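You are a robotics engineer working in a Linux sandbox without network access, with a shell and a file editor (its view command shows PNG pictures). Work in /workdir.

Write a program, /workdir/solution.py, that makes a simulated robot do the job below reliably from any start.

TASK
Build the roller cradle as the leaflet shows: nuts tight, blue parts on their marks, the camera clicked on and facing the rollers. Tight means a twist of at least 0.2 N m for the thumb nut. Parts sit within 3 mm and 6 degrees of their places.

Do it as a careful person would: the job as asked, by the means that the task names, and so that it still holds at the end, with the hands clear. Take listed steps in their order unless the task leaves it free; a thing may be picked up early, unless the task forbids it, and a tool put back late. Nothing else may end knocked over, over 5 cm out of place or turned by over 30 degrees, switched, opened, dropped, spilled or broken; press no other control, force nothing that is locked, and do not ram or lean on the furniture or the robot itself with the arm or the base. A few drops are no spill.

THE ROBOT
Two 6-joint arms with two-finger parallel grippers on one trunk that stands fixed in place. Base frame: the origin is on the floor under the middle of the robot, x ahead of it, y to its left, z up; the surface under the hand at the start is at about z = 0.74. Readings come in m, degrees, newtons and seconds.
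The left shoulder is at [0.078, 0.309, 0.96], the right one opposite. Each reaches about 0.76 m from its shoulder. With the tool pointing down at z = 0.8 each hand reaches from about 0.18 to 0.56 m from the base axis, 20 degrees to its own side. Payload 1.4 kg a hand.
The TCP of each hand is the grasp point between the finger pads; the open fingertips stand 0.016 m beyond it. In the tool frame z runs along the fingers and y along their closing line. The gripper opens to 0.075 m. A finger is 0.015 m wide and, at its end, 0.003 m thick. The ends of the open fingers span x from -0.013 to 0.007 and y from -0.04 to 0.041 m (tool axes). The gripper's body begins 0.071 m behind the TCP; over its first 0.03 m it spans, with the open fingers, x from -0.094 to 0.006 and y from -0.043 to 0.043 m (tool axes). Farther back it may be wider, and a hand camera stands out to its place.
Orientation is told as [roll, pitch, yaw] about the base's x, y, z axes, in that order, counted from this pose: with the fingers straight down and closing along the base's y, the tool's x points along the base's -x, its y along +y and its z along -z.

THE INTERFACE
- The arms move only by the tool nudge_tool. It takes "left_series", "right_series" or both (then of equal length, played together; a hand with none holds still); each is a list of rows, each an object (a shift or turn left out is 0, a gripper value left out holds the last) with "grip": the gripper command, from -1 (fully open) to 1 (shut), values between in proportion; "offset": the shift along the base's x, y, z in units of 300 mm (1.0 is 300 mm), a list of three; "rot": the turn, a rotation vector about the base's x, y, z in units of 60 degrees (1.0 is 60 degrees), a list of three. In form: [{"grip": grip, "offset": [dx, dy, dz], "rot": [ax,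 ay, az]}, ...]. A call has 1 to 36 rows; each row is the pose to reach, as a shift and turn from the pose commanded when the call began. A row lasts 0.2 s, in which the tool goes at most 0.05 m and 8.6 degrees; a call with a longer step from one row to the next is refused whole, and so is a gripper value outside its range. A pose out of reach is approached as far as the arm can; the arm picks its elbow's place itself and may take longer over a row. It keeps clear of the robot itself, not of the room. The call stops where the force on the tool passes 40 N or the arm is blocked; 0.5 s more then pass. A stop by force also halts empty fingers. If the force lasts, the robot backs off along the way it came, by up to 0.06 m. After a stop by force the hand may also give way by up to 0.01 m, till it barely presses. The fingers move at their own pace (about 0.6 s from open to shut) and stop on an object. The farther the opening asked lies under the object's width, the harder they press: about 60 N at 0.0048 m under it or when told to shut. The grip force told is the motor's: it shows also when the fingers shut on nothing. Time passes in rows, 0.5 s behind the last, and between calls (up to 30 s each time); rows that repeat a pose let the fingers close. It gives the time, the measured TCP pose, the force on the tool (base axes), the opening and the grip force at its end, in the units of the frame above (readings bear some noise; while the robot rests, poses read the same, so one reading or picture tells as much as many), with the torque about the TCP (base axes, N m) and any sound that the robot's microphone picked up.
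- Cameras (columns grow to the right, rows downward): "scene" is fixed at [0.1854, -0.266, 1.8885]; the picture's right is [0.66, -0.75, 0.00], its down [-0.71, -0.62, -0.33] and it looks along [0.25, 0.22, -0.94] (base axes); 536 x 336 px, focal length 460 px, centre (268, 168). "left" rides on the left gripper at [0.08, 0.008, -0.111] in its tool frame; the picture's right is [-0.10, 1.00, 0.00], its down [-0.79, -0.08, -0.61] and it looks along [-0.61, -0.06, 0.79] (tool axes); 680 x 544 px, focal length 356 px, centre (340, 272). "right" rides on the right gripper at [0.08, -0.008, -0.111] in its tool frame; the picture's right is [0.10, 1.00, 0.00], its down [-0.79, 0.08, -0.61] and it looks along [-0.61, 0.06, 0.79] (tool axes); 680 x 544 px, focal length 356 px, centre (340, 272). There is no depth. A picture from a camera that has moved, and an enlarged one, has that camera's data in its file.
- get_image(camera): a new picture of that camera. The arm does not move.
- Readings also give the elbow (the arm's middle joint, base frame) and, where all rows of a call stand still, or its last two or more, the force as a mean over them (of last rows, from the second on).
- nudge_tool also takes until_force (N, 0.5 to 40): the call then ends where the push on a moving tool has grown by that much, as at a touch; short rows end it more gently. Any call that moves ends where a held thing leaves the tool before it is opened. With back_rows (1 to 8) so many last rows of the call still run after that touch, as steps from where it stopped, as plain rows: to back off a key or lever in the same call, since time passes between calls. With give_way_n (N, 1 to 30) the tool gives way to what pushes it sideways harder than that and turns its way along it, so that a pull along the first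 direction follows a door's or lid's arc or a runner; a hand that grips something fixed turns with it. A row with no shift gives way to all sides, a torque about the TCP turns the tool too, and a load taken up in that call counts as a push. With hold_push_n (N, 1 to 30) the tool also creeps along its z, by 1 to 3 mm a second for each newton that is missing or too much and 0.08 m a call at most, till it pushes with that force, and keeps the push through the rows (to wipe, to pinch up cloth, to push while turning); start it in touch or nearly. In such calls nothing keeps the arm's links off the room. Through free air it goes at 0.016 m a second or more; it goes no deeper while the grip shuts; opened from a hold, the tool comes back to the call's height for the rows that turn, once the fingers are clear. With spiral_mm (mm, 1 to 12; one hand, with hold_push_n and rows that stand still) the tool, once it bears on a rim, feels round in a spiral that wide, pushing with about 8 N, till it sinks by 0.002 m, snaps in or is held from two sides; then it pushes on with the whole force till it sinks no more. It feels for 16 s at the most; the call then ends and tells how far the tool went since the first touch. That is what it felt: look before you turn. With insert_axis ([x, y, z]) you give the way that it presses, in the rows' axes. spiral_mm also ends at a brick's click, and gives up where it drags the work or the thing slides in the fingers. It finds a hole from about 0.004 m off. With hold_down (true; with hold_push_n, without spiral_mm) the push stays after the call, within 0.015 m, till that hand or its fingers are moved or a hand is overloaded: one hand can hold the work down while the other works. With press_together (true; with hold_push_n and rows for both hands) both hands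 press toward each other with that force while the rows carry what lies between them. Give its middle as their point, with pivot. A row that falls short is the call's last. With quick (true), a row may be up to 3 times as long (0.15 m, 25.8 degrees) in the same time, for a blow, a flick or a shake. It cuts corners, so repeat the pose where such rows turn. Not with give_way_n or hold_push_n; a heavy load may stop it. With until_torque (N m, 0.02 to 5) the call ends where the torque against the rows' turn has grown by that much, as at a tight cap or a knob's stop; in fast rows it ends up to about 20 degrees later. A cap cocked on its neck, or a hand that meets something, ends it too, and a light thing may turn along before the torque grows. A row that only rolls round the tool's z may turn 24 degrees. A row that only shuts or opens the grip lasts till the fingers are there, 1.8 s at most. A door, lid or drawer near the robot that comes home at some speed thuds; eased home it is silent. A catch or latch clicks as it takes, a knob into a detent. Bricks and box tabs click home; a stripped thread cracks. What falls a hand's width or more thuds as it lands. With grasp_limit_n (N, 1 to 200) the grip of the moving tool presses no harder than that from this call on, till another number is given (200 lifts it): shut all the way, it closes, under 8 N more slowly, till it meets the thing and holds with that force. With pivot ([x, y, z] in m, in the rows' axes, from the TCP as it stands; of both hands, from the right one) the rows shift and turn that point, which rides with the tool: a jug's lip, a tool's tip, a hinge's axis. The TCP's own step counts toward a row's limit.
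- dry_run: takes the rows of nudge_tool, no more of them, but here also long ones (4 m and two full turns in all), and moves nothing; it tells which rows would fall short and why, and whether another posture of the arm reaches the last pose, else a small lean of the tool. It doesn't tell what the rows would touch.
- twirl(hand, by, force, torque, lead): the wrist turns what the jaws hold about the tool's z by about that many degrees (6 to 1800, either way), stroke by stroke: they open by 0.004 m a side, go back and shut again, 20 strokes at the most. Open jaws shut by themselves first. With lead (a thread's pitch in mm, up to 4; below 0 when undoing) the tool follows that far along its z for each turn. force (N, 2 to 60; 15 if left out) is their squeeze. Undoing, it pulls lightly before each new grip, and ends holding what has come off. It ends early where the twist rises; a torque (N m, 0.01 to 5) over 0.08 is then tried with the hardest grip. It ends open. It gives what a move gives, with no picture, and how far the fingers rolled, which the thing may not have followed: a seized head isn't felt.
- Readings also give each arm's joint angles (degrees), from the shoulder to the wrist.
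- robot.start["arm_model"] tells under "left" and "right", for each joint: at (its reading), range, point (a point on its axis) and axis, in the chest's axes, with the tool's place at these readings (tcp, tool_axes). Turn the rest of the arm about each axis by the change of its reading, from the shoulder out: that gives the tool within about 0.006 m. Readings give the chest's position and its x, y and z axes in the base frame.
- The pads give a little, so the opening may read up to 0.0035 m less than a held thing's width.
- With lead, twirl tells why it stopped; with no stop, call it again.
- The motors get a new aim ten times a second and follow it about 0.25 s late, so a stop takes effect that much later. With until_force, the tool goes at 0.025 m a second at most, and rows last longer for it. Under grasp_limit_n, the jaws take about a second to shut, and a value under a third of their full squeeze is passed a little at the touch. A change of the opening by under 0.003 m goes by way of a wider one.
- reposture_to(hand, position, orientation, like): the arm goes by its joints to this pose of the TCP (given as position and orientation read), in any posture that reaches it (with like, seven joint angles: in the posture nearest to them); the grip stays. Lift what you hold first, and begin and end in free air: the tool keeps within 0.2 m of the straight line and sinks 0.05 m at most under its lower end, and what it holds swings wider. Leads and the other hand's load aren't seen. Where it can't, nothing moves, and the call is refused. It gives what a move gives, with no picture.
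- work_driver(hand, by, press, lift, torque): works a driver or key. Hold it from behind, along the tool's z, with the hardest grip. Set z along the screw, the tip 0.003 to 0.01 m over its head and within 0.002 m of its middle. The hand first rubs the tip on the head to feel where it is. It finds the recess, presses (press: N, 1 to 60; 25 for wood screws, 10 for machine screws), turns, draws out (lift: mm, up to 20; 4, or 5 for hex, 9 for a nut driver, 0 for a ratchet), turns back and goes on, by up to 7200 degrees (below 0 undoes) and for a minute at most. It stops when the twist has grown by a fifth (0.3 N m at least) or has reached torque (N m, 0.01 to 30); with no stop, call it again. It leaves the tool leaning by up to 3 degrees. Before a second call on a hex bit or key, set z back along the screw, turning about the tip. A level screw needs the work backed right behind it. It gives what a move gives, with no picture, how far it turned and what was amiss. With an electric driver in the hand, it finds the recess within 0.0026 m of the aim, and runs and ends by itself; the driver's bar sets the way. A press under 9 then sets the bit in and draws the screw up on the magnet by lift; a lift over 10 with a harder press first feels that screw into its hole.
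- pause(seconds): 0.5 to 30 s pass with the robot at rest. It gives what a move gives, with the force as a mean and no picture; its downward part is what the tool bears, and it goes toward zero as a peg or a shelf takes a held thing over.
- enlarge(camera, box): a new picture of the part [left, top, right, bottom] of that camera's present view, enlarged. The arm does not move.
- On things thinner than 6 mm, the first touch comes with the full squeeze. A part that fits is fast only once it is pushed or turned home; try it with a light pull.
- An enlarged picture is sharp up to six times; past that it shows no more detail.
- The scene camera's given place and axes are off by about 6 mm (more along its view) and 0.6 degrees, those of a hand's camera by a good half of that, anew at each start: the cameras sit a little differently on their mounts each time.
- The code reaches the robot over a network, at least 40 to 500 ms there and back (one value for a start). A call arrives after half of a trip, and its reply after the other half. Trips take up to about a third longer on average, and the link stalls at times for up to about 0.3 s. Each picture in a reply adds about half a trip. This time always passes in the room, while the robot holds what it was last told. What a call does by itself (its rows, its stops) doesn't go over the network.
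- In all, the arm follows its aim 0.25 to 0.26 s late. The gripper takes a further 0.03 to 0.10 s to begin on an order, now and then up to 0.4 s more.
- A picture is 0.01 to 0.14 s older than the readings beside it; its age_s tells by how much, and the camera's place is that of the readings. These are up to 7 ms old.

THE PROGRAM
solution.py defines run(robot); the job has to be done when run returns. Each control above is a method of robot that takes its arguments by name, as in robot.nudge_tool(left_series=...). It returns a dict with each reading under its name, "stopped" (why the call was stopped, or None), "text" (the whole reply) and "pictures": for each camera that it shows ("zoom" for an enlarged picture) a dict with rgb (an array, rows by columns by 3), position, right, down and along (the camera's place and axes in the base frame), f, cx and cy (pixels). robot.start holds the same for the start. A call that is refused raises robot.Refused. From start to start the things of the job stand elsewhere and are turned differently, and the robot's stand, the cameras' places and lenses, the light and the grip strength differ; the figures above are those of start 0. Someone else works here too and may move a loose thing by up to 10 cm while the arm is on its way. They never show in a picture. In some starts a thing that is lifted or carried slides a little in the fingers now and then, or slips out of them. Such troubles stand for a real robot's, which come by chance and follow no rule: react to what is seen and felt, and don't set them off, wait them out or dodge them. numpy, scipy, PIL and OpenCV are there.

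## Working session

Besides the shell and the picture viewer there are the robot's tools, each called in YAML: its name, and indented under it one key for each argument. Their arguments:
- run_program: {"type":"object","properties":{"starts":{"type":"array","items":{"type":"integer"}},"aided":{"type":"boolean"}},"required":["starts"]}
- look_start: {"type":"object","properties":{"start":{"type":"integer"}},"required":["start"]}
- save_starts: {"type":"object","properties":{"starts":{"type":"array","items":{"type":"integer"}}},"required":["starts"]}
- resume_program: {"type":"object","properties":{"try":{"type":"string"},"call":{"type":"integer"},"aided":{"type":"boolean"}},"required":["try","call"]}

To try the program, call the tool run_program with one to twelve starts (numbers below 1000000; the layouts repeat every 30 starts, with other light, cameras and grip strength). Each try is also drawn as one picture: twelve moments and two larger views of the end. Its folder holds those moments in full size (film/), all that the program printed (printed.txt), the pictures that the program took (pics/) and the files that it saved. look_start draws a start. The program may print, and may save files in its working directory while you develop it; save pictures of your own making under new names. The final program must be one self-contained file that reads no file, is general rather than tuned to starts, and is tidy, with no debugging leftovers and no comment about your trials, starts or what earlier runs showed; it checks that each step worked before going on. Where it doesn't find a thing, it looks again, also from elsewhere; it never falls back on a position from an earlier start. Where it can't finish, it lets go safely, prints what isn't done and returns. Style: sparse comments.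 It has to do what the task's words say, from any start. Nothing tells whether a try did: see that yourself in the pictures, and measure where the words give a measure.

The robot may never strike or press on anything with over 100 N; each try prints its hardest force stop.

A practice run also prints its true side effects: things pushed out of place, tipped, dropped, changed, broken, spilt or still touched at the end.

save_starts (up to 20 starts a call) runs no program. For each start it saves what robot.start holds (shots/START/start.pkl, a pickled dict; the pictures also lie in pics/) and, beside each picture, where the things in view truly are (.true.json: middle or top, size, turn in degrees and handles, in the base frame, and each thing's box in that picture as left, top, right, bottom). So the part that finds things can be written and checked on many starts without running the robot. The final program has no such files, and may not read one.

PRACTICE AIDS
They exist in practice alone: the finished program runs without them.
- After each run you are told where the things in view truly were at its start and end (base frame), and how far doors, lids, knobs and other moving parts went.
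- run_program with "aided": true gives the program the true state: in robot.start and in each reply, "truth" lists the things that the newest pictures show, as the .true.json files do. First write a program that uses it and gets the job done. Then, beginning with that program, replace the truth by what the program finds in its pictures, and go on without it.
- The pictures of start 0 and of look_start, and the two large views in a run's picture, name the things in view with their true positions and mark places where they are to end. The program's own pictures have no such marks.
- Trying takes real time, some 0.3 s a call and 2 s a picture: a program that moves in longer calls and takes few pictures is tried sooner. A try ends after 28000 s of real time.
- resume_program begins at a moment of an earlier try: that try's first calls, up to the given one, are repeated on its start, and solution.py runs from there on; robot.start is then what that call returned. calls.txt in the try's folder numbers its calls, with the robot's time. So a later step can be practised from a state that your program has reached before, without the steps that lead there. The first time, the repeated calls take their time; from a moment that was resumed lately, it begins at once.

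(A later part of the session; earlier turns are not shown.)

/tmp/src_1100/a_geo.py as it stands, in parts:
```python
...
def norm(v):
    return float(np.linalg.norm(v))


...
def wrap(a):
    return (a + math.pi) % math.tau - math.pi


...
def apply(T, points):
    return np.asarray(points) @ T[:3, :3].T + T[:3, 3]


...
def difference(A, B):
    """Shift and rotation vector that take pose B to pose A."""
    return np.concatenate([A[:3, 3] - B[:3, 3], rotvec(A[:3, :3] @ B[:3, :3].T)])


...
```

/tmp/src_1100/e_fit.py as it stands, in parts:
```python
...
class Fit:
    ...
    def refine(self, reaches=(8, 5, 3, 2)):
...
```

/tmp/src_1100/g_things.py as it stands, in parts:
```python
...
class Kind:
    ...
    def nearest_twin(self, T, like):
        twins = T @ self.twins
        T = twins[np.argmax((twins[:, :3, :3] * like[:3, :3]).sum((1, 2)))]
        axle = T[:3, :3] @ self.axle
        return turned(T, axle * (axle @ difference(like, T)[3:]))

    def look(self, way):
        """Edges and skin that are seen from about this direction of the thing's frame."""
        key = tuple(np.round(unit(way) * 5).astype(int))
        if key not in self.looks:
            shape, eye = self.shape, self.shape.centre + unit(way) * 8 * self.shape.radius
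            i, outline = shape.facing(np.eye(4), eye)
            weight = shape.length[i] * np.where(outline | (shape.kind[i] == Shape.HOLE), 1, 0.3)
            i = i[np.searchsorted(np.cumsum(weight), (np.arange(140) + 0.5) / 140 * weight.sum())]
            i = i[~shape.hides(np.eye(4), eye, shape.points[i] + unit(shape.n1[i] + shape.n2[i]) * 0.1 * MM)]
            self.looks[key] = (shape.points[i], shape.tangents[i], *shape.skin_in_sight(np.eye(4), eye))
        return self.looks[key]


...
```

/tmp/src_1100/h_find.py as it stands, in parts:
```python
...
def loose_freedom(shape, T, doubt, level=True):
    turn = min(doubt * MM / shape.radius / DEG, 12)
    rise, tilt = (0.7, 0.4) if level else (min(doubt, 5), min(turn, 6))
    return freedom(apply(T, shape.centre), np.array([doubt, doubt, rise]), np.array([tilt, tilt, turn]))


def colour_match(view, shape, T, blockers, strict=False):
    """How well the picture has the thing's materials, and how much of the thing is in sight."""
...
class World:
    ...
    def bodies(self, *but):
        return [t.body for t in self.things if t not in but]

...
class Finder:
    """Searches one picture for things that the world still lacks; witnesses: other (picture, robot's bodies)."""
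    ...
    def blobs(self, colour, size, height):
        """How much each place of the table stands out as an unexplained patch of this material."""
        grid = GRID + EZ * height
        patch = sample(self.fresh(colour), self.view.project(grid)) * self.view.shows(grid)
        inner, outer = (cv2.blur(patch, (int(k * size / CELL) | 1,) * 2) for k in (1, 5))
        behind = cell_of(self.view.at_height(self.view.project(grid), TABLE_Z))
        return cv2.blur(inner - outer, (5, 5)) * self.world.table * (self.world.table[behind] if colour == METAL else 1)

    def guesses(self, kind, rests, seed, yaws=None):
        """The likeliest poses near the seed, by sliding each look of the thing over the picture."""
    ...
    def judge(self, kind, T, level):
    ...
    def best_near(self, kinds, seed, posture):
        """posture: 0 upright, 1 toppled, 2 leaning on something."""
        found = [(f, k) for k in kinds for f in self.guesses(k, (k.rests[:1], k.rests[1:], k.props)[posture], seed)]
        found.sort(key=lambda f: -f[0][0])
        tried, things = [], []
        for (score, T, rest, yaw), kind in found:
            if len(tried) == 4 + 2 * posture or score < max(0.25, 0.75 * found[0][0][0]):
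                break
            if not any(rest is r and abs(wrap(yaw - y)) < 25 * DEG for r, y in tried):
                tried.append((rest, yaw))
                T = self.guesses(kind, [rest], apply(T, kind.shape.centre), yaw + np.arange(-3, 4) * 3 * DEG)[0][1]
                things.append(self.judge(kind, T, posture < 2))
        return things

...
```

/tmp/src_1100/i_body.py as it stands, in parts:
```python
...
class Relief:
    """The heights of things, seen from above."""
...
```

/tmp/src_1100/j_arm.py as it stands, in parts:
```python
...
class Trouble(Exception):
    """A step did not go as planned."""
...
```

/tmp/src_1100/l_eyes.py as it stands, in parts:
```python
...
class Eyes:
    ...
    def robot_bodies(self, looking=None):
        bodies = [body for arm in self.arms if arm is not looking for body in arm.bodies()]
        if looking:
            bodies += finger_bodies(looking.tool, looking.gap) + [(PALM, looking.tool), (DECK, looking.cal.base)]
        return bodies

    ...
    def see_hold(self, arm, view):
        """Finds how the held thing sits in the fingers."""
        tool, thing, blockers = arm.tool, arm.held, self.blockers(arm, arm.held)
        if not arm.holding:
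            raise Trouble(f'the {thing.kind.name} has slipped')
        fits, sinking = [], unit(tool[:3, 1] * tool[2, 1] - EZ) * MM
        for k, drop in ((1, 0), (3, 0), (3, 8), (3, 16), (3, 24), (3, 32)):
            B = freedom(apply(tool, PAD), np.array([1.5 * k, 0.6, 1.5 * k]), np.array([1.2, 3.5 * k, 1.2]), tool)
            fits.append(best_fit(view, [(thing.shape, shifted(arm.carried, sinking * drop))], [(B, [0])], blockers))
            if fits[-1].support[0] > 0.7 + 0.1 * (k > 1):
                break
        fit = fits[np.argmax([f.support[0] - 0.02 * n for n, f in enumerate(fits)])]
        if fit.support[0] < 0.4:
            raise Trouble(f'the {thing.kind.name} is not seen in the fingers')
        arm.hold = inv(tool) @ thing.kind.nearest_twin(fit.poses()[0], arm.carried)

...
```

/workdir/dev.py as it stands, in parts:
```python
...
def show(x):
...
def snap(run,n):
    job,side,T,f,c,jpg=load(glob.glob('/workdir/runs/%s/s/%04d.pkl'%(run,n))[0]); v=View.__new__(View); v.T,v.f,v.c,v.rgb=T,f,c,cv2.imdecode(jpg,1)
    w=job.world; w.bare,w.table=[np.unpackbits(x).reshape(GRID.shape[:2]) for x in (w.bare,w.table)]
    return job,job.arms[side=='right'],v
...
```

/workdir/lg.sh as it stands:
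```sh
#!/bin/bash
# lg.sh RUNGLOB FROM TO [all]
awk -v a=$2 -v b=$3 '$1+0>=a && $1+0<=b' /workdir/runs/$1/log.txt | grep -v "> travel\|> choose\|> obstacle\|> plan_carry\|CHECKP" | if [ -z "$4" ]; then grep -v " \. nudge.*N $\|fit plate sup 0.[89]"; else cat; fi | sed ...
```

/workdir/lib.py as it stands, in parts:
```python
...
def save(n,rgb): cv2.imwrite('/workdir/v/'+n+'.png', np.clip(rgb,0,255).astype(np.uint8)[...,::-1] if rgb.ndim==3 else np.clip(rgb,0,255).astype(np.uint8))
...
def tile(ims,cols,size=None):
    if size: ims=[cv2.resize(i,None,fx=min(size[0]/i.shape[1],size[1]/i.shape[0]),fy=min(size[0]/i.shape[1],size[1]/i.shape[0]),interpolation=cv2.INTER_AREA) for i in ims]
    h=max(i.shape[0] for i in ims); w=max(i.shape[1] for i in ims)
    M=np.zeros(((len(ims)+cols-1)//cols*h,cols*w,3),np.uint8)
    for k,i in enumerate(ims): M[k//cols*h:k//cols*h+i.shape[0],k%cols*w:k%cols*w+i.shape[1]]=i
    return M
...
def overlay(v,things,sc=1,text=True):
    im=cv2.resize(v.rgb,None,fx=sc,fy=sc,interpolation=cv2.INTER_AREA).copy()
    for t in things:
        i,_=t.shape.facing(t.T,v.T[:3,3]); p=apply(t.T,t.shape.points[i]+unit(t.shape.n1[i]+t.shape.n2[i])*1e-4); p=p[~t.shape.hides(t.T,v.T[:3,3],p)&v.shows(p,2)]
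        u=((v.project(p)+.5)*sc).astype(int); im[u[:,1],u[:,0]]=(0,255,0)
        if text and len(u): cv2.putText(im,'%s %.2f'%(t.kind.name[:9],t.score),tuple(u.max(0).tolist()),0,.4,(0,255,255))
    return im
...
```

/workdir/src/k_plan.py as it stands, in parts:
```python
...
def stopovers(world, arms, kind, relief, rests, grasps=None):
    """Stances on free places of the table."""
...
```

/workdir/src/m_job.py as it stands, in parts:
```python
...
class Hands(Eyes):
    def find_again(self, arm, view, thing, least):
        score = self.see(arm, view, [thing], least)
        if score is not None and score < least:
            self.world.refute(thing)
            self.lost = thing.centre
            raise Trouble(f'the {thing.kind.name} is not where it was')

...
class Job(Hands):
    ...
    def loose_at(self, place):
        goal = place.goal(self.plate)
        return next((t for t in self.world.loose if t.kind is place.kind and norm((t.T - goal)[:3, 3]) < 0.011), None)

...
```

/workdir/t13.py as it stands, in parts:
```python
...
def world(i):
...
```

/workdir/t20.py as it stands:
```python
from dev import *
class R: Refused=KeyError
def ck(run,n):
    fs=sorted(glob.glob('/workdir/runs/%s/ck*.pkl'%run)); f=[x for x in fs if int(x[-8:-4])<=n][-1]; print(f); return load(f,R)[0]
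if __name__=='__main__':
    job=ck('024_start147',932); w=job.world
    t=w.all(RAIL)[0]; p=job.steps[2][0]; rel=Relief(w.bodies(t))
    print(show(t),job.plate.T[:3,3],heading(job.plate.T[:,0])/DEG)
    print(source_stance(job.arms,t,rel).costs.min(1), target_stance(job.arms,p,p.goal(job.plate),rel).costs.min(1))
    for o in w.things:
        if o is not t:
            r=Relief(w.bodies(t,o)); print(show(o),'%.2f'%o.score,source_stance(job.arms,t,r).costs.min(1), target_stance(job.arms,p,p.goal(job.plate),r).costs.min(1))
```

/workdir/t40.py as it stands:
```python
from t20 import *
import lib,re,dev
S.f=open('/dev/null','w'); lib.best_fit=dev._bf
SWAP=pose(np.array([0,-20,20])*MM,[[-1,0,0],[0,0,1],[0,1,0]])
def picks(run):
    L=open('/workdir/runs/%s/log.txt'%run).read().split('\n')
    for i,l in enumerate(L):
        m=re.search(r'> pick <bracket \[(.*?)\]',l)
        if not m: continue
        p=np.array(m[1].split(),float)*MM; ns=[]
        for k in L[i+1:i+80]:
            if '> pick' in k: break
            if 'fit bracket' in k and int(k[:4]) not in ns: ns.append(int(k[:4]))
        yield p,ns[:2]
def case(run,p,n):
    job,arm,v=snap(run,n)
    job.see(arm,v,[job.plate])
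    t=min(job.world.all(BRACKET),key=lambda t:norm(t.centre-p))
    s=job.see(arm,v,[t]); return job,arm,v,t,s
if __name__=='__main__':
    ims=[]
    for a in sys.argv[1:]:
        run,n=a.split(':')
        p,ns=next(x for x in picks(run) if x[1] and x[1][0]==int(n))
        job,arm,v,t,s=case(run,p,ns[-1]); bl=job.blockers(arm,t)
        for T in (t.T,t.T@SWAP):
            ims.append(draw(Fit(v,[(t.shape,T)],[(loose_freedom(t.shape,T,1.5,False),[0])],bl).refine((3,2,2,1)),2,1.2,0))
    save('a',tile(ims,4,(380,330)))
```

```bash
cd /workdir; ./lg.sh 036_start222 692 716 | cut -c1-170 | grep -v 'fit [brspce]' | head -60; echo; ./lg.sh 036_start225 390 408 | cut -c1-170 | grep -v 'fit [brspce]' | head -60
```

```text
 692 1409.3 settle 2 [2.5 -0.1 -3.1 -1.4 1.1 -1.9] -> [0.4 0.3 0.6 -0.1 -0.1 -0.1] 
 694 1412.5 . nudge l 6 [440.3 112.0 816.5] F [0 -0 -1] Tz -0.03 gap 0.0 34N STOP stopped in row 6 (left hand): the held thing left the tool; the commanded pose is now th
 695 1413.3 . repos l 0 [440.4 112.3 816.5] F [0 0 -0] Tz -0.03 gap 0.0 33N 
 695 1413.3 TROUBLE stopped in row 6 (left hand): the held thing left the tool; the commanded pose is now the measured one
 695 1413.3 PRINT Trying again: stopped in row 6 (left hand): the held thing left the tool; the commanded pose is now the measured one.
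 695 1413.3 > recover
 696 1415.5 > inspect
 696 1415.5 > hunt
 696 1415.5 > scan_at 0.26
 698 1418.0 < scan_at cpu 4
 698 1418.0 > scan_at 0.26
 700 1424.2 < hunt cpu 5
 700 1424.2 > search
 700 1424.2 < recover cpu 6
 700 1424.2 > advance <at thumb nut [108 -36]>
 700 1424.2 < choose <thumb nut [428 105 762]> 
 700 1424.2 < plan_carry <carry right 2.8 w26 o42 lean 19 to [502 -63 756]> 
 700 1424.2 > pick <thumb nut [428 105 762]> <carry right 2.8 w26 o42 lean 19 to [502 -63 756]>
 702 1432.7 . repos r 0 [98.2 -523.2 1029.8] F [-0 0 1] Tz -0.01 gap 39.6 0N 
 704 1440.6 fit nut sup 0.35 seen 60 d [-1.7 -1.3 -3.7 0.7 7.4 -3.8] x2 4
 704 1440.6 TROUBLE the thumb nut is not where it was
 704 1440.6 PRINT Trying again: the thumb nut is not where it was.
 704 1440.6 > recover
 705 1442.9 > inspect
 705 1442.9 > hunt
 705 1442.9 > scan_at 0.26
 707 1450.9 . repos l 0 [98.7 524.5 1028.9] F [1 0 1] Tz -0.04 gap 74.8 0N 
 709 1456.0 < scan_at cpu 4
 709 1456.0 > scan_at 0.26
 711 1462.4 < hunt cpu 6
 711 1462.4 > search
 711 1462.4 < recover cpu 6
 711 1462.4 > advance <at thumb nut [108 -36]>
 711 1462.4 < choose <thumb nut [429 107 763]> 
 711 1462.4 < plan_carry <carry right 2.6 w26 o42 lean 13 to [502 -63 756]> 
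 711 1462.4 > pick <thumb nut [429 107 763]> <carry right 2.6 w26 o42 lean 13 to [502 -63 756]>
 713 1470.7 . repos r 0 [98.5 -523.7 1029.3] F [-0 0 0] Tz 0.02 gap 42.4 0N 
 715 1478.6 fit nut sup 0.33 seen 66 d [-0.6 -0.4 -4.2 0.9 3.2 -3.6] x2 3
 715 1478.6 TROUBLE the thumb nut is not where it was
 715 1478.6 PRINT Trying again: the thumb nut is not where it was.
 715 1478.6 > recover
 716 1480.9 > inspect
 716 1480.9 > hunt
 716 1480.9 > scan_at 0.26

 391 822.9 fit nut sup 0.82 seen 57 d [0.2 0.2 -0.3 -0.3 0.4 0.0] x2 0
 392 825.2 INJECT thumb nut [534 -160 782]
 395 828.8 . repos r 0 [533.7 -160.4 834.3] F [2 0 0] Tz -0.01 gap 0.0 38N 
 395 828.8 TROUBLE injected
 395 828.8 PRINT Trying again: injected.
 395 828.8 > recover
 396 831.1 > inspect
 396 831.1 > hunt
 396 831.1 > scan_at 0.26
 398 833.7 < scan_at cpu 5
 398 833.7 > scan_at 0.26
 400 842.5 fit nut sup 0.88 seen 55 d [-0.4 0.5 -0.9 -0.0 -0.0 -0.8] x2 2
 400 842.5 < hunt cpu 6
 400 842.5 > search
 400 842.5 < recover cpu 6
 400 842.5 > advance <at thumb nut [108 36]>
 400 842.5 > screw <thumb nut [526 -150 787]>
 402 848.8 fit nut sup 0.29 seen 73 d [-2.3 -2.5 -0.4 -0.1 1.6 -0.2] x2 5
 402 848.8 TROUBLE the thumb nut is not where it was
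 402 848.8 PRINT Trying again: the thumb nut is not where it was.
 402 848.8 > recover
 403 851.8 > inspect
 403 851.8 > hunt
 403 851.8 > scan_at 0.26
 405 855.8 > search
 405 855.8 > advance <at thumb nut [108 36]>
 405 855.8 > screw <thumb nut [527 -151 786]>
 407 862.5 fit nut sup 0.28 seen 72 d [-1.5 0.5 0.3 0.9 -1.0 0.5] x2 1
 407 862.5 TROUBLE the thumb nut is not where it was
 407 862.5 PRINT Trying again: the thumb nut is not where it was.
 407 862.5 > recover
 408 865.4 > inspect
 408 865.4 > hunt
 408 865.4 > scan_at 0.26
```

```bash
cd /workdir; grep -n '> advance <at rail' runs/036_start221/log.txt; N=$(grep '> advance <at rail' runs/036_start221/log.txt | head -1 | cut -c1-4); ./lg.sh 036_start221 $N 946 | cut -c1-150 | head -90; ls runs/036_start221/o | grep rail | tail -22 | tr '\n' ' '
```

```text
1647: 881 1884.3 > advance <at rail [0 0]>
 881 1884.3 fit nut sup 0.80 seen 63 d [0.3 0.1 -0.3 0.2 0.0 -0.2] x2 0
 881 1884.3 BUILT <at thumb nut [108 -36]> [-0.2 0.3 -0.3 -0.0 0.2 0.0]
 881 1884.3 > advance <at rail [0 0]>
 881 1884.3 < choose <rail [410 -35 750]> 
 881 1884.3 < plan_carry <carry left 5.4 w20 o30 lean 45 to [563 0 752]> 
 881 1884.3 > pick <rail [410 -35 750]> <carry left 5.4 w20 o30 lean 45 to [563 0 752]>
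 883 1893.6 . repos l 0 [97.0 523.5 1029.1] F [0 1 1] Tz 0.00 gap 42.4 0N 
 885 1900.4 fit rail sup 0.95 seen 151 d [-1.2 -1.7 -0.5 0.2 0.2 0.0] x2 1
 887 1903.1 settle 1 [1.1 -3.0 -4.8 0.1 -0.3 -0.2] -> [-0.1 -0.4 -0.1 -0.0 0.1 -0.3] 
 889 1904.5 fit rail sup 0.85 seen 163 d [-1.2 -2.1 -0.6 0.2 -0.3 0.1] x2 2
 891 1907.1 settle 2 [-2.1 -2.5 -3.6 0.1 -0.2 -0.2] -> [-0.7 0.0 0.1 -0.0 -0.1 0.1] 
 894 1909.8 fit rail sup 0.78 seen 121 d [-0.3 0.2 0.2 0.2 0.9 0.3] x2 1
 894 1909.8 > seat left <at rail [0 0]>
 894 1909.8 > bring left 0.052
 896 1914.4 fit rail sup 0.77 seen 118 d [0.1 0.1 0.3 0.1 -1.2 -0.2] x2 1
 897 1916.8 > insert_rail left <at rail [0 0]>
 897 1916.8 > align left 0.044
 898 1916.8 fit rail sup 0.74 seen 112 d [0.3 0.3 0.3 -0.2 0.0 0.2] x2 0
 905 1925.8 settle 7 [1.5 2.2 -9.6 0.4 -13.4 0.2] -> [0.2 0.5 0.6 0.2 -0.0 0.2] 
 906 1925.8 fit rail sup 0.76 seen 128 d [-0.3 -0.2 -0.4 0.3 0.2 -0.2] x2 0
 906 1925.8 > press left
 907 1927.8 < press -0.004429 
 907 1927.8 > press left
 908 1929.5 < press -0.002318 
 908 1929.5 > press left
 909 1931.8 < press 0.004766 
 909 1931.8 > press left
 910 1934.1 < press 0.001135 
 911 1934.1 fit rail sup 0.70 seen 112 d [0.8 -0.2 1.3 -0.6 -0.6 0.4] x2 2
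 911 1934.1 fit rail sup 0.69 seen 111 d [0.8 -1.8 1.2 -0.6 -0.8 0.3] x2 2
 911 1934.1 fit rail sup 0.67 seen 91 d [0.8 -3.0 9.6 -0.8 -2.1 0.2] x2 8
 911 1934.1 fit rail sup 0.57 seen 123 d [0.9 -0.5 5.6 -1.0 -0.3 0.6] x2 3
 911 1934.1 fit rail sup 0.81 seen 42 d [0.5 11.1 -5.7 21.7 1.2 0.6] x2 9
 911 1934.1 > lay_rail left <at rail [0 0]>
 911 1934.1 > align left 0.017 1
 912 1934.1 fit rail sup 0.88 seen 30 d [-0.1 -0.2 0.1 -0.3 0.1 -0.0] x2 0
 920 1945.9 settle 8 [-0.6 -16.0 21.2 -21.8 -0.7 -0.6] -> [4.2 -0.3 -2.6 0.3 -4.9 1.7] FAIL
 921 1945.9 fit rail sup 0.79 seen 21 d [-0.7 0.1 0.1 0.2 0.8 -0.3] x2 1
 928 1955.6 settle 7 [3.7 -1.5 -2.4 0.2 -5.5 1.9] -> [3.6 -0.5 -1.9 0.3 -5.5 1.7] 
 929 1955.6 fit rail sup 0.68 seen 23 d [-0.2 0.0 0.1 0.0 -0.1 -0.1] x2 0
 929 1955.6 fit rail sup 0.69 seen 22 d [-0.2 -0.2 1.2 -0.5 -0.1 -0.1] x2 0
 929 1955.6 fit rail sup 0.58 seen 77 d [-1.0 1.9 -6.2 2.5 0.6 -0.3] x2 2
 929 1955.6 fit rail sup 0.41 seen 45 d [1.5 1.4 2.3 1.9 -1.7 0.3] x2 3
 929 1955.6 fit rail sup 0.23 seen 56 d [0.6 0.4 -0.3 0.3 -0.4 0.1] x2 0
 929 1955.6 fit rail sup 0.71 seen 61 d [2.5 -12.3 7.4 -12.8 -1.2 1.2] x2 5
 935 1964.0 settle 6 [3.6 -0.8 -1.7 0.3 -5.4 1.8] -> [3.5 -0.6 -1.5 0.2 -5.4 1.8] 
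 936 1964.0 fit rail sup 0.69 seen 24 d [-0.4 -0.2 0.2 -0.5 -0.2 -0.1] x2 1
 936 1964.0 fit rail sup 0.78 seen 41 d [-0.8 -1.6 1.1 -2.9 1.7 -0.0] x2 2
 936 1964.0 fit rail sup 0.60 seen 81 d [-0.6 1.0 -5.2 1.3 -0.0 0.1] x2 2
 936 1964.0 fit rail sup 0.67 seen 40 d [-1.2 0.9 2.9 1.2 0.4 -2.8] x2 6
 936 1964.0 fit rail sup 0.25 seen 33 d [1.6 1.3 6.9 2.2 -1.8 -2.4] x2 9
 936 1964.0 fit rail sup 0.35 seen 54 d [0.8 -0.1 0.0 -0.2 -0.5 0.1] x2 0
 938 1967.5 settle 2 [4.6 1.4 -2.9 3.1 -7.1 2.0] -> [2.5 -0.5 2.3 0.9 -6.6 1.1] 
 939 1967.5 fit plate sup 0.76 seen 62 d [0.7 0.7 0.3 -0.0 -0.1 0.1] x2 16
 939 1967.5 fit rail sup 0.83 seen 50 d [-1.5 0.3 -0.4 0.5 2.2 -0.5] x2 4
 944 1973.6 settle 5 [5.2 -0.3 2.5 0.4 -8.9 1.6] -> [3.5 -1.0 3.3 0.4 -8.6 1.0] 
 944 1973.6 > press left
 945 1976.1 < press 0.0041 
 946 1976.1 fit rail sup 0.85 seen 16 d [0.5 0.1 -0.2 0.2 -0.5 0.1] x2 0
 946 1976.1 > align left 0.017 1
0039_rail.jpg 0195_rail.jpg 0273_rail.jpg 0773_rail.jpg 0885_rail.jpg 0889_rail.jpg 0894_rail.jpg 0896_rail.jpg 0898_rail.jpg 0906_rail.jpg 0911_rail.jpg 0912_rail.jpg 0921_rail.jpg 0929_rail.jpg 0936_rail.jpg 0939_rail.jpg 0946_rail.jpg 0947_rail.jpg 0957_rail.jpg 0965_rail.jpg 0970_rail.jpg 0974_rail.jpg 
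```

```bash
cd /workdir; sed -n 60,176p src/e_fit.py; cat > t52.py <<'E'
from t40 import *
for n in (906,974):
    job,arm,v=snap('036_start221',n); w=job.world; rel=Relief(w.bodies(arm.held))
    if n==974: job.see_hold(arm,v)
    st=stopovers(w,[arm],RAIL,rel,RAIL.rests,arm.grasps); print(len(st),[round(s.costs.min(),1) for s in st], f1(apply(inv(arm.hold),TIP)/MM))
E
cd /tmp/w; python3 /workdir/t52.py
```

```text
            along = (view.project(p + shape.tangents[i] @ T[:3, :3].T * MM) - uv) * (shape.length[i] / MM)[:, None]
            weight = np.minimum(np.linalg.norm(along, axis=1) / 5, 1)
            bold = outline | (shape.kind[i] >= Shape.HOLE)
            lifted = p + unit(shape.n1[i] + shape.n2[i]) @ T[:3, :3].T * 0.1 * MM
            ok = ((uv > 3) & (uv < size - 4)).all(1) & ((p - eye) @ view.T[:3, 2] > 0.02)
            chosen.append([c[ok] for c in (np.full(len(i), k), shape.points[i], shape.tangents[i],
                                           shape.kind[i] == Shape.LINE, bold, weight * np.where(bold, 1, 0.3), lifted)])
        *columns, lifted = (np.concatenate(c) for c in zip(*chosen))
        ok = np.ones(len(lifted), bool)
        for shape, T in self.blockers + bodies:
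            ok[ok] = ~shape.hides(T, eye, lifted[ok])
        self.body, self.local, self.tangent, self.painted, self.bold, self.weight = (c[ok] for c in columns)
        return ok.sum() >= 8

    def linearise(self):
        """Pixels of the edge points, their normals, and how the pixels move with the unknowns."""
        view = self.view
        T = np.array(self.poses())[self.body]
        p = np.einsum('nij,nj->ni', T[:, :3, :3], self.local) + T[:, :3, 3]
        c = (p - view.T[:3, 3]) @ view.T[:3, :3]
        ray = c[:, :2] / c[:, 2:]
        G = (view.T[:3, :2].T - ray[:, :, None] * view.T[:3, 2]) * (view.f / c[:, 2])[:, None, None]
        along = unit(np.einsum('nij,njk,nk->ni', G, T[:, :3, :3], self.tangent))
        J = np.concatenate([G, np.cross(p[:, None], G)], axis=2) @ self.B[self.body]
        return ray * view.f + view.c, along[:, ::-1] * (1, -1), J

    def strengths(self, uv, normal, reach):
        """Strength of the picture's edges along each normal."""
        offsets = np.arange(-reach - 3, reach + 4)
        line = uv[:, None] + offsets[:, None] * normal[:, None]
        beside = normal[:, None, ::-1] * (1, -1)
        tone = sum(sample(self.view.tones, line + s * beside) for s in (-1.6, 0, 1.6)) / 3
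        change = tone[:, 4:-2] - tone[:, 2:-4]
        grey = change.mean(2)
        strength = np.sqrt(grey ** 2 + 2 * ((change - grey[..., None]) ** 2).sum(2))
        g = tone[self.painted, :, 2]
        strength[self.painted] = (g[:, 3:-3] + (g[:, 2:-4] + g[:, 4:-2]) / 2 - g[:, :-6] - g[:, 6:]
                                  - np.abs(g[:, :-6] - g[:, 6:]) / 2).clip(0)
        return strength

    def search(self, rounds=5, count=500):
        """Coarse alignment by drawing poses from a narrowing spread."""
        if not self.choose_edges():
            return self
        uv, normal, J = self.linearise()
        rng = np.random.default_rng(0)
        pick = rng.choice(len(uv), min(len(uv), 220), False, self.weight / self.weight.sum())
        uv, J, weight = uv[pick], J[pick], np.sqrt(self.weight[pick])
        reach = np.sqrt((J ** 2).sum(2)).max(1)
        lo = np.maximum((uv - 3 * reach[:, None]).min(0) - 8, 0).astype(int)
        hi = ((uv + 3 * reach[:, None]).max(0) + 8).astype(int)
        maps = edge_maps(self.view.tones[lo[1]:hi[1], lo[0]:hi[0]])
        layer = np.round(np.arctan2(normal[pick, 1], normal[pick, 0]) / math.pi * len(maps)).astype(int) % len(maps)
        flow = J.reshape(-1, len(self.x)).T.astype(np.float32)
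        tries = rng.normal(size=(4 * count, len(self.x))) * 1.3 - self.x
        tries[0] = 0
        for k in range(rounds):
            size = 0.5 * 0.55 ** k
            at = (uv - lo + 0.5 + (tries.astype(np.float32) @ flow).reshape(len(tries), -1, 2)).astype(int)
            gap = maps[layer, at[..., 1].clip(0, maps.shape[1] - 1), at[..., 0].clip(0, maps.shape[2] - 1)]
            score = (1 / (1 + (gap / max(1.2, 0.5 * size * np.median(reach))) ** 2)) @ weight / weight.sum()
            best = tries[np.argsort(0.002 * ((tries + self.x) ** 2).sum(1) - score)[:count // 20]]
            tries = np.vstack([best, np.repeat(best, 20, 0) + rng.normal(size=(count, len(self.x))) * size])
        self.x = self.x + best[0]
        return self

    def refine(self, reaches=(8, 5, 3, 2)):
        for n, reach in enumerate(reaches):
            if n in (0, 2) and not self.choose_edges():
                self.support[:] = 0
                return self
            uv, normal, J = self.linearise()
            J = np.einsum('ni,nij->nj', normal, J)
            s = self.strengths(uv, normal, reach + 1)
            left, mid, right = s[:, :-2], s[:, 1:-1], s[:, 2:]
            peak = (mid > left) & (mid >= right)
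            between = 0.5 * (right - left) / np.maximum(2 * mid - left - right, 1e-6)
            place = np.arange(-reach, reach + 1) + between * peak
            merit = peak * np.clip((mid - 0.012) / 0.05, 0, 1) * (mid / (mid.max(1, keepdims=True) + 1e-6))
            step = np.zeros_like(self.x)
            for width in np.array([0.6, 0.4, 0.3]) * reach:
                like = merit * np.exp(-0.5 * ((place - (J @ step)[:, None]) / width) ** 2)
                total = like.sum(1) + 1e-9
                aim, trust = (like * place).sum(1) / total, total / (total + 0.15)
                w = trust * self.weight / (1.5 * width) ** 2
                self.cov = np.linalg.inv(J.T @ (J * w[:, None]) + np.eye(len(step)))
                step = self.cov @ (J.T @ (w * aim) - self.x)
            self.x = self.x + step
        self.seen = np.bincount(self.body, self.weight * self.bold, len(self.shapes))
        found = np.bincount(self.body, self.weight * self.bold * trust, len(self.shapes))
        self.support = 1.15 * found / (self.seen + 1)
        return self


def best_fit(view, bodies, freedoms, blockers):
    """A fit from where the bodies are believed to be or, if that is poor, from a search."""
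    fits = [Fit(view, bodies, freedoms, blockers).refine()]
    if fits[0].support[0] < 0.8:
        fits.append(Fit(view, bodies, freedoms, blockers).search().refine())
    return max(fits, key=lambda fit: fit.support @ fit.seen / (fit.seen.sum() + 1) - 0.002 * fit.x @ fit.x)


def edge_maps(tones):
    """For each of eight directions, the distance to the nearest edge whose normal points about that way."""
    gx, gy = cv2.Sobel(tones, cv2.CV_32F, 1, 0), cv2.Sobel(tones, cv2.CV_32F, 0, 1)
    xx, yy, xy = (gx * gx).sum(2), (gy * gy).sum(2), (gx * gy).sum(2)
    size, angle = np.sqrt(xx + yy) * 1000, 0.5 * np.arctan2(2 * xy, xx - yy)
    floor = max(3 * float(np.median(size)), 150)
    edge = cv2.Canny((size * np.cos(angle)).astype(np.int16), (size * np.sin(angle)).astype(np.int16),
                     floor, 1.8 * floor, L2gradient=True) > 0
    turn = angle[edge] / math.pi * 8
    maps = []
    for k in range(8):
        blank = np.ones(edge.shape, np.uint8)
        blank[edge] = np.abs((turn - k + 4) % 8 - 4) > 1.1
        maps.append(np.minimum(cv2.distanceTransform(blank, cv2.DIST_L2, 3), 1000))
    return np.array(maps)
31 [np.float64(0.8), np.float64(inf), np.float64(3.0), np.float64(3.0), np.float64(inf), np.float64(3.0), np.float64(3.0), np.float64(3.2), np.float64(inf), np.float64(inf), np.float64(3.1), np.float64(3.0), np.float64(3.3), np.float64(3.0), np.float64(inf), np.float64(inf), np.float64(inf), np.float64(1.3), np.float64(3.0), np.float64(3.0), np.float64(3.0), np.float64(inf), np.float64(inf), np.float64(inf), np.float64(inf), np.float64(3.0), np.float64(3.0), np.float64(inf), np.float64(inf), np.float64(inf), np.float64(inf)] [-19.8 0.1 11.2]
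31 [np.float64(inf), np.float64(inf), np.float64(inf), np.float64(inf), np.float64(inf), np.float64(inf), np.float64(inf), np.float64(inf), np.float64(inf), np.float64(inf), np.float64(inf), np.float64(inf), np.float64(inf), np.float64(inf), np.float64(inf), np.float64(inf), np.float64(inf), np.float64(inf), np.float64(inf), np.float64(inf), np.float64(inf), np.float64(inf), np.float64(inf), np.float64(inf), np.float64(inf), np.float64(inf), np.float64(inf), np.float64(inf), np.float64(inf), np.float64(inf), np.float64(inf)] [-17.9 -0.5 61.2]
```

```bash
cd /workdir; cat > t53.py <<'E'
from t40 import *
def crop(v,things,p,r=.06):
    c=v.cut(np.array(p),r,380); return overlay(c,things,1)
if __name__=='__main__':
    ims=[]
    for run,ns,ckn,p in (('036_start222',(698,700,704,709),700,(.428,.105,.762)),('036_start225',(398,400,402,405),400,(.526,-.15,.787))):
        w=ck(run,ckn).world
        for t in w.all(NUT): print(show(t),t.level,t.built,f1(t.T[2,:3],2),'%.2f'%t.score,t.doubt)
        for n in ns:
            job,arm,v=snap(run,n); job.see(arm,v,[job.plate]); ims.append(crop(v,w.all(NUT),p))
    save('a',tile(ims,4,(380,380)))
E
cd /tmp/w; python3 /workdir/t53.py
```

```text
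/workdir/runs/036_start222/ck0700.pkl
<thumb nut [575 -64 782]> True True [-0.00 0.00 1.00] 0.73 0.7
<thumb nut [577 152 782]> True True [-0.00 0.00 1.00] 0.78 0.7
<thumb nut [504 153 782]> True True [0.00 0.00 1.00] 0.83 0.7
<thumb nut [428 105 762]> False False [0.31 0.24 0.92] 0.74 3.0
/workdir/runs/036_start225/ck0400.pkl
<thumb nut [536 55 782]> True True [-0.00 -0.00 1.00] 0.82 0.7
<thumb nut [453 301 766]> True False [0.00 0.00 1.00] 0.86 3
<thumb nut [422 98 765]> True False [0.00 0.00 1.00] 0.75 3
<thumb nut [526 -150 787]> False False [0.48 0.26 0.84] 0.81 3.0
```

View /workdir/v/a.png

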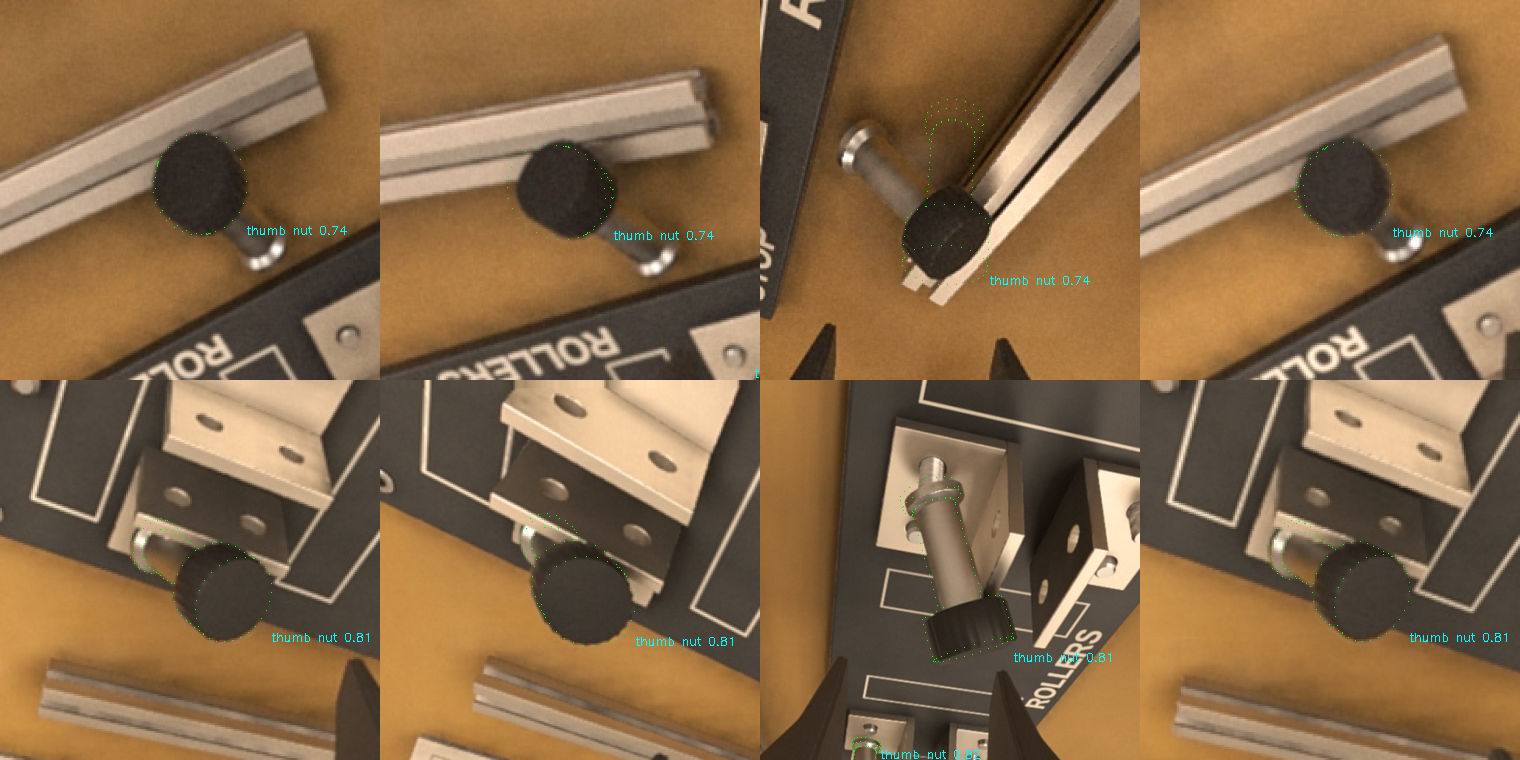

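```bash
cd /workdir; cat > t54.py <<'E'
from t40 import *
from t53 import crop
run='036_start222'; vs={}
for n in (698,700,704,709,711):
    job,arm,v=snap(run,n); job.see(arm,v,[job.plate]); vs[n]=(v,job.robot_bodies(arm)); print(n,f1(v.T[:3,3]/MM,0))
w=job.world; w.things=[t for t in w.things if t.kind is not NUT or t.built]
for n,wit in ((700,(698,)),(709,(704,)),(711,(704,709)),(704,(698,700))):
    f=Finder(w,*vs[n],[vs[k] for k in wit])
    b=f.blobs(BLACK,.022,.03); b*=np.linalg.norm((GRID-(.428,.105,0))*FLAT,axis=-1)<.05; seed=GRID[np.unravel_index(b.argmax(),b.shape)]+EZ*.03
    print(n,wit,f1(seed/MM,0))
    for p in range(3):
        print('  ',p,['%s%.2f'%(f1(t.T[:3,2],1),t.score) for t in f.best_near([NUT],seed,p)])
    print('   ',['%s%.2f'%(f1(g[1][:3,2],1),g[0]) for g in f.guesses(NUT,NUT.props,seed)[:40:3]])
print([round(T[2,2],2) for T in NUT.props],[round(T[2,2],2) for T in NUT.rests])
E
cd /tmp/w; python3 /workdir/t54.py
```

```text
698 [374 154 990]
700 [378 229 993]
704 [448 -2 917]
709 [346 149 1007]
711 [351 225 1007]
700 (698,) [430 107 770]
   0 ['[0.0 -0.0 1.0]0.42']
   1 ['[0.5 0.9 0.1]0.25', '[0.2 -1.0 0.1]0.30', '[-0.6 0.8 0.1]0.21', '[0.0 1.0 0.1]0.25']
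   2 ['[-0.2 0.3 0.9]0.00', '[-0.2 0.3 0.9]0.00', '[-0.2 0.3 0.9]0.00']
    ['[-0.2 0.5 0.8]0.74', '[-0.0 0.2 1.0]0.62', '[-0.2 0.2 1.0]0.59', '[-0.2 0.2 1.0]0.52', '[-0.0 0.2 1.0]0.50', '[0.2 -0.1 1.0]0.49', '[0.2 0.5 0.8]0.48', '[0.2 0.9 0.4]0.47', '[0.3 0.5 0.8]0.45', '[0.0 -0.6 0.8]0.45', '[0.2 0.1 1.0]0.44', '[0.4 0.8 0.4]0.43', '[-0.3 0.7 0.6]0.43', '[-0.2 -0.2 1.0]0.43']
709 (704,) [433 110 770]
   0 ['[0.0 -0.0 1.0]0.23']
   1 ['[-0.2 -1.0 0.1]-0.01', '[-1.0 -0.3 0.1]0.15', '[-0.8 0.7 0.1]0.12', '[0.1 -1.0 0.1]0.00', '[1.0 -0.0 0.1]0.12', '[0.5 0.9 0.1]0.00']
   2 ['[-0.1 0.1 1.0]0.00', '[-0.0 0.2 1.0]0.00', '[-0.2 0.3 0.9]0.00', '[-0.3 -0.0 1.0]0.00', '[-0.5 0.1 0.9]0.00', '[-0.1 0.2 1.0]0.00']
    ['[-0.2 0.1 1.0]0.81', '[-0.2 0.2 1.0]0.69', '[-0.2 -0.0 1.0]0.67', '[-0.5 0.3 0.8]0.64', '[-0.6 0.1 0.8]0.61', '[-0.0 0.2 1.0]0.61', '[-0.2 -0.2 1.0]0.56', '[-0.2 -0.0 1.0]0.52', '[0.0 0.2 1.0]0.50', '[-0.8 -0.1 0.6]0.49', '[0.1 0.8 0.6]0.47', '[0.2 0.1 1.0]0.46', '[-0.1 -0.2 1.0]0.46', '[0.0 -0.2 1.0]0.45']
711 (704, 709) [433 107 770]
   0 ['[0.0 -0.0 1.0]0.24']
   1 ['[-0.7 0.7 0.1]0.16', '[0.0 -1.0 0.1]0.00', '[0.4 0.9 0.1]0.00', '[-0.9 -0.3 0.1]0.15']
   2 ['[-0.1 0.3 0.9]0.00', '[-0.3 0.3 0.9]0.00']
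    ['[-0.2 0.5 0.8]0.78', '[-0.3 0.5 0.8]0.67', '[-0.1 0.2 1.0]0.58', '[-0.2 0.2 1.0]0.54', '[-0.2 0.1 1.0]0.53', '[0.3 0.5 0.8]0.50', '[0.2 0.5 0.8]0.47', '[0.3 0.7 0.6]0.47', '[0.0 0.2 1.0]0.46', '[-0.1 -0.6 0.8]0.45', '[0.1 0.2 1.0]0.44', '[0.4 0.6 0.6]0.44', '[-0.2 -0.0 1.0]0.43', '[-0.6 0.5 0.6]0.42']
704 (698, 700) [425 115 770]
   0 ['[-0.0 0.0 1.0]0.40']
   1 ['[-0.9 0.3 0.1]0.10', '[-0.0 -1.0 0.1]0.13', '[0.3 1.0 0.1]0.16', '[0.7 -0.7 0.1]0.09', '[0.0 1.0 0.1]0.00']
   2 ['[-0.8 -0.1 0.6]0.60', '[0.0 -0.6 0.8]0.00', '[0.3 0.0 1.0]0.00', '[0.2 -0.2 1.0]0.00', '[0.3 0.1 1.0]0.00', '[-0.5 -0.4 0.8]0.00', '[0.2 -0.5 0.8]0.00', '[0.2 -0.5 0.9]0.00']
    ['[-0.8 -0.1 0.6]0.53', '[-0.7 -0.3 0.6]0.47', '[0.2 -0.7 0.6]0.45', '[-0.4 -0.4 0.8]0.44', '[0.1 -0.2 1.0]0.43', '[0.2 0.2 1.0]0.42', '[0.1 -0.5 0.8]0.42', '[0.3 -0.7 0.6]0.41', '[0.2 0.2 1.0]0.40', '[0.1 0.2 1.0]0.40', '[-0.9 0.1 0.4]0.39', '[-0.3 -0.5 0.8]0.39', '[0.0 0.2 1.0]0.38', '[0.2 -0.5 0.8]0.38']
[np.float64(-0.96), np.float64(-0.55), np.float64(0.4), np.float64(-0.23), np.float64(0.63), np.float64(-0.76), np.float64(0.83), np.float64(0.97)] [np.float64(1.0), np.float64(0.09), np.float64(-1.0)]
```

```bash
cd /workdir; sed -n 80,155p src/c_shape.py; cat >> t54.py <<'E'
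print('true')
ims=[]
f=Finder(w,*vs[704],[vs[k] for k in (698,700)])
t=f.best_near([NUT],np.array([.425,.115,.77]),2)[0]
for n,wit in ((704,(698,700)),(700,(698,)),(709,(704,)),(711,(704,709))):
    f=Finder(w,*vs[n],[vs[k] for k in wit]); t2=f.judge(NUT,t.T,False); print(f1(t2.T[:3,2],2),t2.score,show(t2))
    for v,r in [vs[n]]+f.witnesses:
        print('   ',Fit(v,[t2.body],[(loose_freedom(*t2.body,1,False),[0])],r).refine((3,2,2)).support,colour_match(v,*t2.body,r,True))
    ims.append(crop(vs[n][0],[t2],t2.centre,.045))
save('a',tile(ims,4,(380,380)))
E
cd /tmp/w; python3 /workdir/t54.py | sed -n '/true/,$p'
```

```text
def spread(a, b, step):
    n = max(1, round(norm(b - a) / step))
    return a + np.outer((np.arange(n) + 0.5) / n, b - a)


class Shape:
    """Convex pieces, and points on the edges that a camera may see: creases, outlines, holes and painted lines."""
    CREASE, ROUND, HOLLOW, HOLE, LINE = range(5)

    def __init__(self, solids, holes=(), lines=(), step=2.5):
        self.solids = solids
        self.corners = np.vstack([s.corners for s in solids])
        self.outer = Solid(self.corners / MM, solids[0].colour)
        self.corners = self.corners[self.outer.hull.vertices]
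        self.centre, self.radius = self.outer.centre, self.outer.radius
        rows = []
        for solid in (s for s in solids if s.drawn):
            for a, b, n1, n2 in solid.edges():
                kind = self.ROUND if solid.soft or n1 @ n2 > 0.84 else self.CREASE
                points = spread(a, b, step * MM)
                rows += [(p, unit(b - a), n1, n2, kind, norm(b - a) / len(points)) for p in points]
        for kind, loops in ((self.HOLE, holes), (self.LINE, lines)):
            for loop, normal in loops:
                loop = np.array(loop) * MM
                for a, b in zip(loop, np.roll(loop, 1, 0)):
                    points = spread(a, b, step * MM)
                    rows += [(p, unit(b - a), normal, normal, kind, norm(b - a) / len(points)) for p in points]
        columns = points, tangents, n1, _, kind, _ = [np.array(c) for c in zip(*rows)]
        keep = self.sort_joints(points, tangents, n1, kind)
        self.points, self.tangents, self.n1, self.n2, self.kind, self.length = (c[keep] for c in columns)

    def sort_joints(self, points, tangents, n1, kind):
        """Drops edges buried where pieces meet flush, and marks those that lie in an inner corner."""
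        a = (np.arange(24) + 0.5) * math.pi / 12
        ring = points[:, None] + 0.1 * MM * (np.cos(a)[:, None] * n1[:, None]
                                             + np.sin(a)[:, None] * np.cross(tangents, n1)[:, None])
        filled = (self.distance(ring) < 0).sum(1)
        piece = kind <= self.ROUND
        kind[piece & (filled > 12)] = self.HOLLOW
        return ~piece | (kind == self.ROUND) | ((filled != 12) & (filled < 22))

    def distance(self, points):
        return np.min([s.distance(points) for s in self.solids], axis=0)

    def hides(self, T, eye, points):
        back = inv(T)
        eye, points = apply(back, eye), apply(back, points)
        hidden = self.outer.hides(eye, points)
        if hidden.any():
            hidden[hidden] = np.any([s.hides(eye, points[hidden]) for s in self.solids], axis=0)
        return hidden

    def facing(self, T, eye):
        """Indices of the edge points turned to the eye, and which of them lie on an outline."""
        way = apply(inv(T), eye) - self.points
        f1, f2 = (way * self.n1).sum(1) > 0, (way * self.n2).sum(1) > 0
        index = np.flatnonzero(np.where(self.kind == self.ROUND, f1 != f2, f1 | f2))
        return index, ((f1 != f2) & (self.kind <= self.ROUND))[index]

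    @cached_property
    def skin(self):
        """Points just off the surface, with normals and materials."""
        pieces = [s.skin(math.sqrt(self.outer.hull.area / 150)) for s in self.solids]
        points, normals = (np.vstack(c) for c in zip(*pieces))
        colours = np.repeat([s.colour for s in self.solids], [len(p) for p, _ in pieces])
        points = points + 0.2 * MM * normals
        keep = self.distance(points) > 0
        return points[keep], normals[keep], colours[keep]

    def skin_in_sight(self, T, eye):
        points, normals, colours = self.skin
        i = np.flatnonzero((unit(apply(inv(T), eye) - points) * normals).sum(1) > 0.25)
        i = i[~self.hides(T, eye, apply(T, points[i]))]
        return points[i], colours[i]
true
[-0.78 -0.06 0.62] 0.5957978198317374 <thumb nut [441 110 758]>
    [0.2922] (0.7996988892555237, 1.0)
    [0.8556] (0.7954672574996948, 1.0)
    [0.8528] (0.8561229705810547, 1.0)
[-0.78 -0.07 0.62] 0.8556776040225724 <thumb nut [441 112 758]>
    [0.8555] (0.8429080843925476, 1.0)
    [0.8594] (0.8366159200668335, 1.0)
[-0.79 -0.07 0.61] 0.8907672591689033 <thumb nut [440 112 763]>
    [0.8271] (0.8183194398880005, 1.0)
    [0.9316] (0.7981051802635193, 1.0)
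[-0.78 -0.07 0.62] 0.6956045746352353 <thumb nut [441 112 759]>
    [0.8529] (0.8370361924171448, 1.0)
    [0.9073] (0.8892720341682434, 1.0)
    [0.8683] (0.8326334357261658, 1.0)
```

View /workdir/v/a.png

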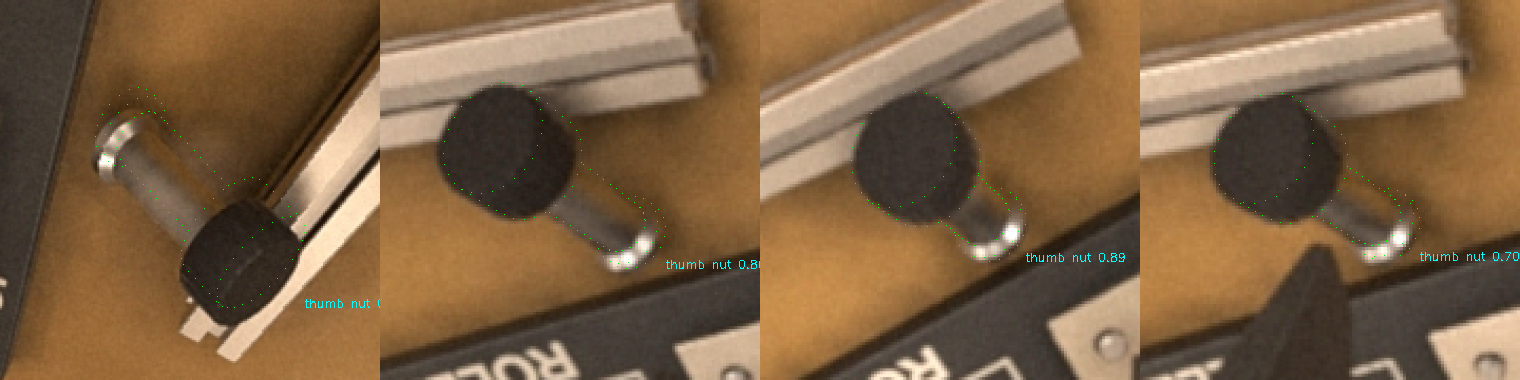

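```bash
cd /workdir; ./edit <<'E'
sub('src/h_find.py',"""score < max(0.25, 0.75 * found[0][0][0]):
                break
            if not any(rest is r and abs(wrap(yaw - y)) < 25 * DEG for r, y in tried):
                tried.append((rest, yaw))
""","""score < max(0.25, (0.75, 0.75, 0.5)[posture] * found[0][0][0]):
                break
            if not any(kind is k and kind.angle(T, other) < 25 * DEG for k, other in tried):
                tried.append((kind, T))
""")
sub('src/g_things.py',"""    def look(self, way):""","""    def angle(self, A, B):
        return norm(difference(self.nearest_twin(A, B), B)[3:])

    def look(self, way):""")
sub('src/m_job.py',"""        return next((t for t in self.world.loose if t.kind is place.kind and norm((t.T - goal)[:3, 3]) < 0.011), None)""",
"""        near = [t for t in self.world.loose if t.kind is place.kind and norm((t.T - goal)[:3, 3]) < 0.011]
        return next((t for t in near if t.kind.angle(t.T, goal) < 15 * DEG), None)""",
"""            self.lost = thing.centre
            raise Trouble(f'the {thing.kind.name} is not where it was')""",
"""            self.lost, self.recent = thing.centre, [(view, self.robot_bodies(arm))]
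            raise Trouble(f'the {thing.kind.name} is not where it was')""")
sub('src/l_eyes.py',"""            if fits[-1].support[0] > 0.7 + 0.1 * (k > 1):
                break
        fit = fits[np.argmax([f.support[0] - 0.02 * n for n, f in enumerate(fits)])]
""","""            most = max(f.seen[0] for f in fits) + 1
            merits = [f.support[0] * (f.seen[0] / most) ** 0.25 - 0.02 * n for n, f in enumerate(fits)]
            if merits[-1] > 0.7 + 0.06 * (k > 1):
                break
        fit = fits[np.argmax(merits)]
""")
E
grep -n 'wrap(' src/*.py; cd /tmp/w; python3 /workdir/t54.py | grep '^   2\|^7'; cd /workdir; python3 - <<'E'
import re,glob,collections
# replay see_hold decisions from logs
n=0
for f in sorted(glob.glob('runs/03[0-6]*/log.txt')):
    by=collections.OrderedDict(); held=False
    for l in open(f):
        if '> seat' in l or '> set_down' in l: held=True
        if '> let_go' in l or 'TROUBLE' in l: held=False
        m=re.match(r' *(\d+) \S+ fit (\w+) sup (\S+) seen (\d+) d (\[.*\])',l)
        if m and held and m[2]!='plate': by.setdefault((m[1],m[2]),[]).append((float(m[3]),int(m[4]),m[5]))
    for k,v in by.items():
        if len(v)>2 and k[1] not in('saddle','post','stop'):
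            old=max(range(len(v)),key=lambda i:v[i][0]-.02*i); most=max(x[1] for x in v)+1
            new=max(range(len(v)),key=lambda i:v[i][0]*(v[i][1]/most)**.25-.02*i); n+=1
            if (old or new) and '036_start221' not in f: print(f[5:17],k,v[0][:2],old,v[old],new)
print(n)
E
```

```text
src/a_geo.py:27:def wrap(a):
700 [378 229 993]
704 [448 -2 917]
709 [346 149 1007]
711 [351 225 1007]
700 (698,) [430 107 770]
   2 ['[-0.2 0.3 0.9]0.00', '[-0.0 0.2 1.0]0.00', '[0.4 0.7 0.6]0.64', '[-0.8 -0.1 0.6]0.85', '[0.1 -0.5 0.9]0.00', '[0.1 -0.4 0.9]0.00', '[-0.0 0.9 0.4]0.47', '[0.2 -0.9 0.5]0.27']
709 (704,) [433 110 770]
   2 ['[-0.2 0.1 1.0]0.00', '[0.0 -0.7 0.8]0.63', '[0.4 0.6 0.7]0.00', '[-0.8 -0.1 0.6]0.88', '[0.3 0.2 0.9]0.00', '[-0.1 0.2 1.0]0.00', '[-0.3 -0.7 0.6]0.35']
711 (704, 709) [433 107 770]
   2 ['[-0.1 0.3 0.9]0.00', '[0.3 0.4 0.9]0.00', '[-0.8 -0.1 0.6]0.69', '[0.3 0.8 0.5]0.50', '[-0.1 0.1 1.0]0.00', '[0.0 -0.6 0.8]0.00', '[0.2 0.1 1.0]0.00']
704 (698, 700) [425 115 770]
   2 ['[-0.8 -0.1 0.6]0.60', '[0.0 -0.6 0.8]0.00', '[0.3 0.0 1.0]0.00', '[-0.5 -0.4 0.8]0.00', '[0.2 1.0 -0.2]0.13', '[0.3 0.1 1.0]0.00', '[0.4 0.8 0.5]0.39', '[-0.2 0.3 -0.9]0.07']
0
```

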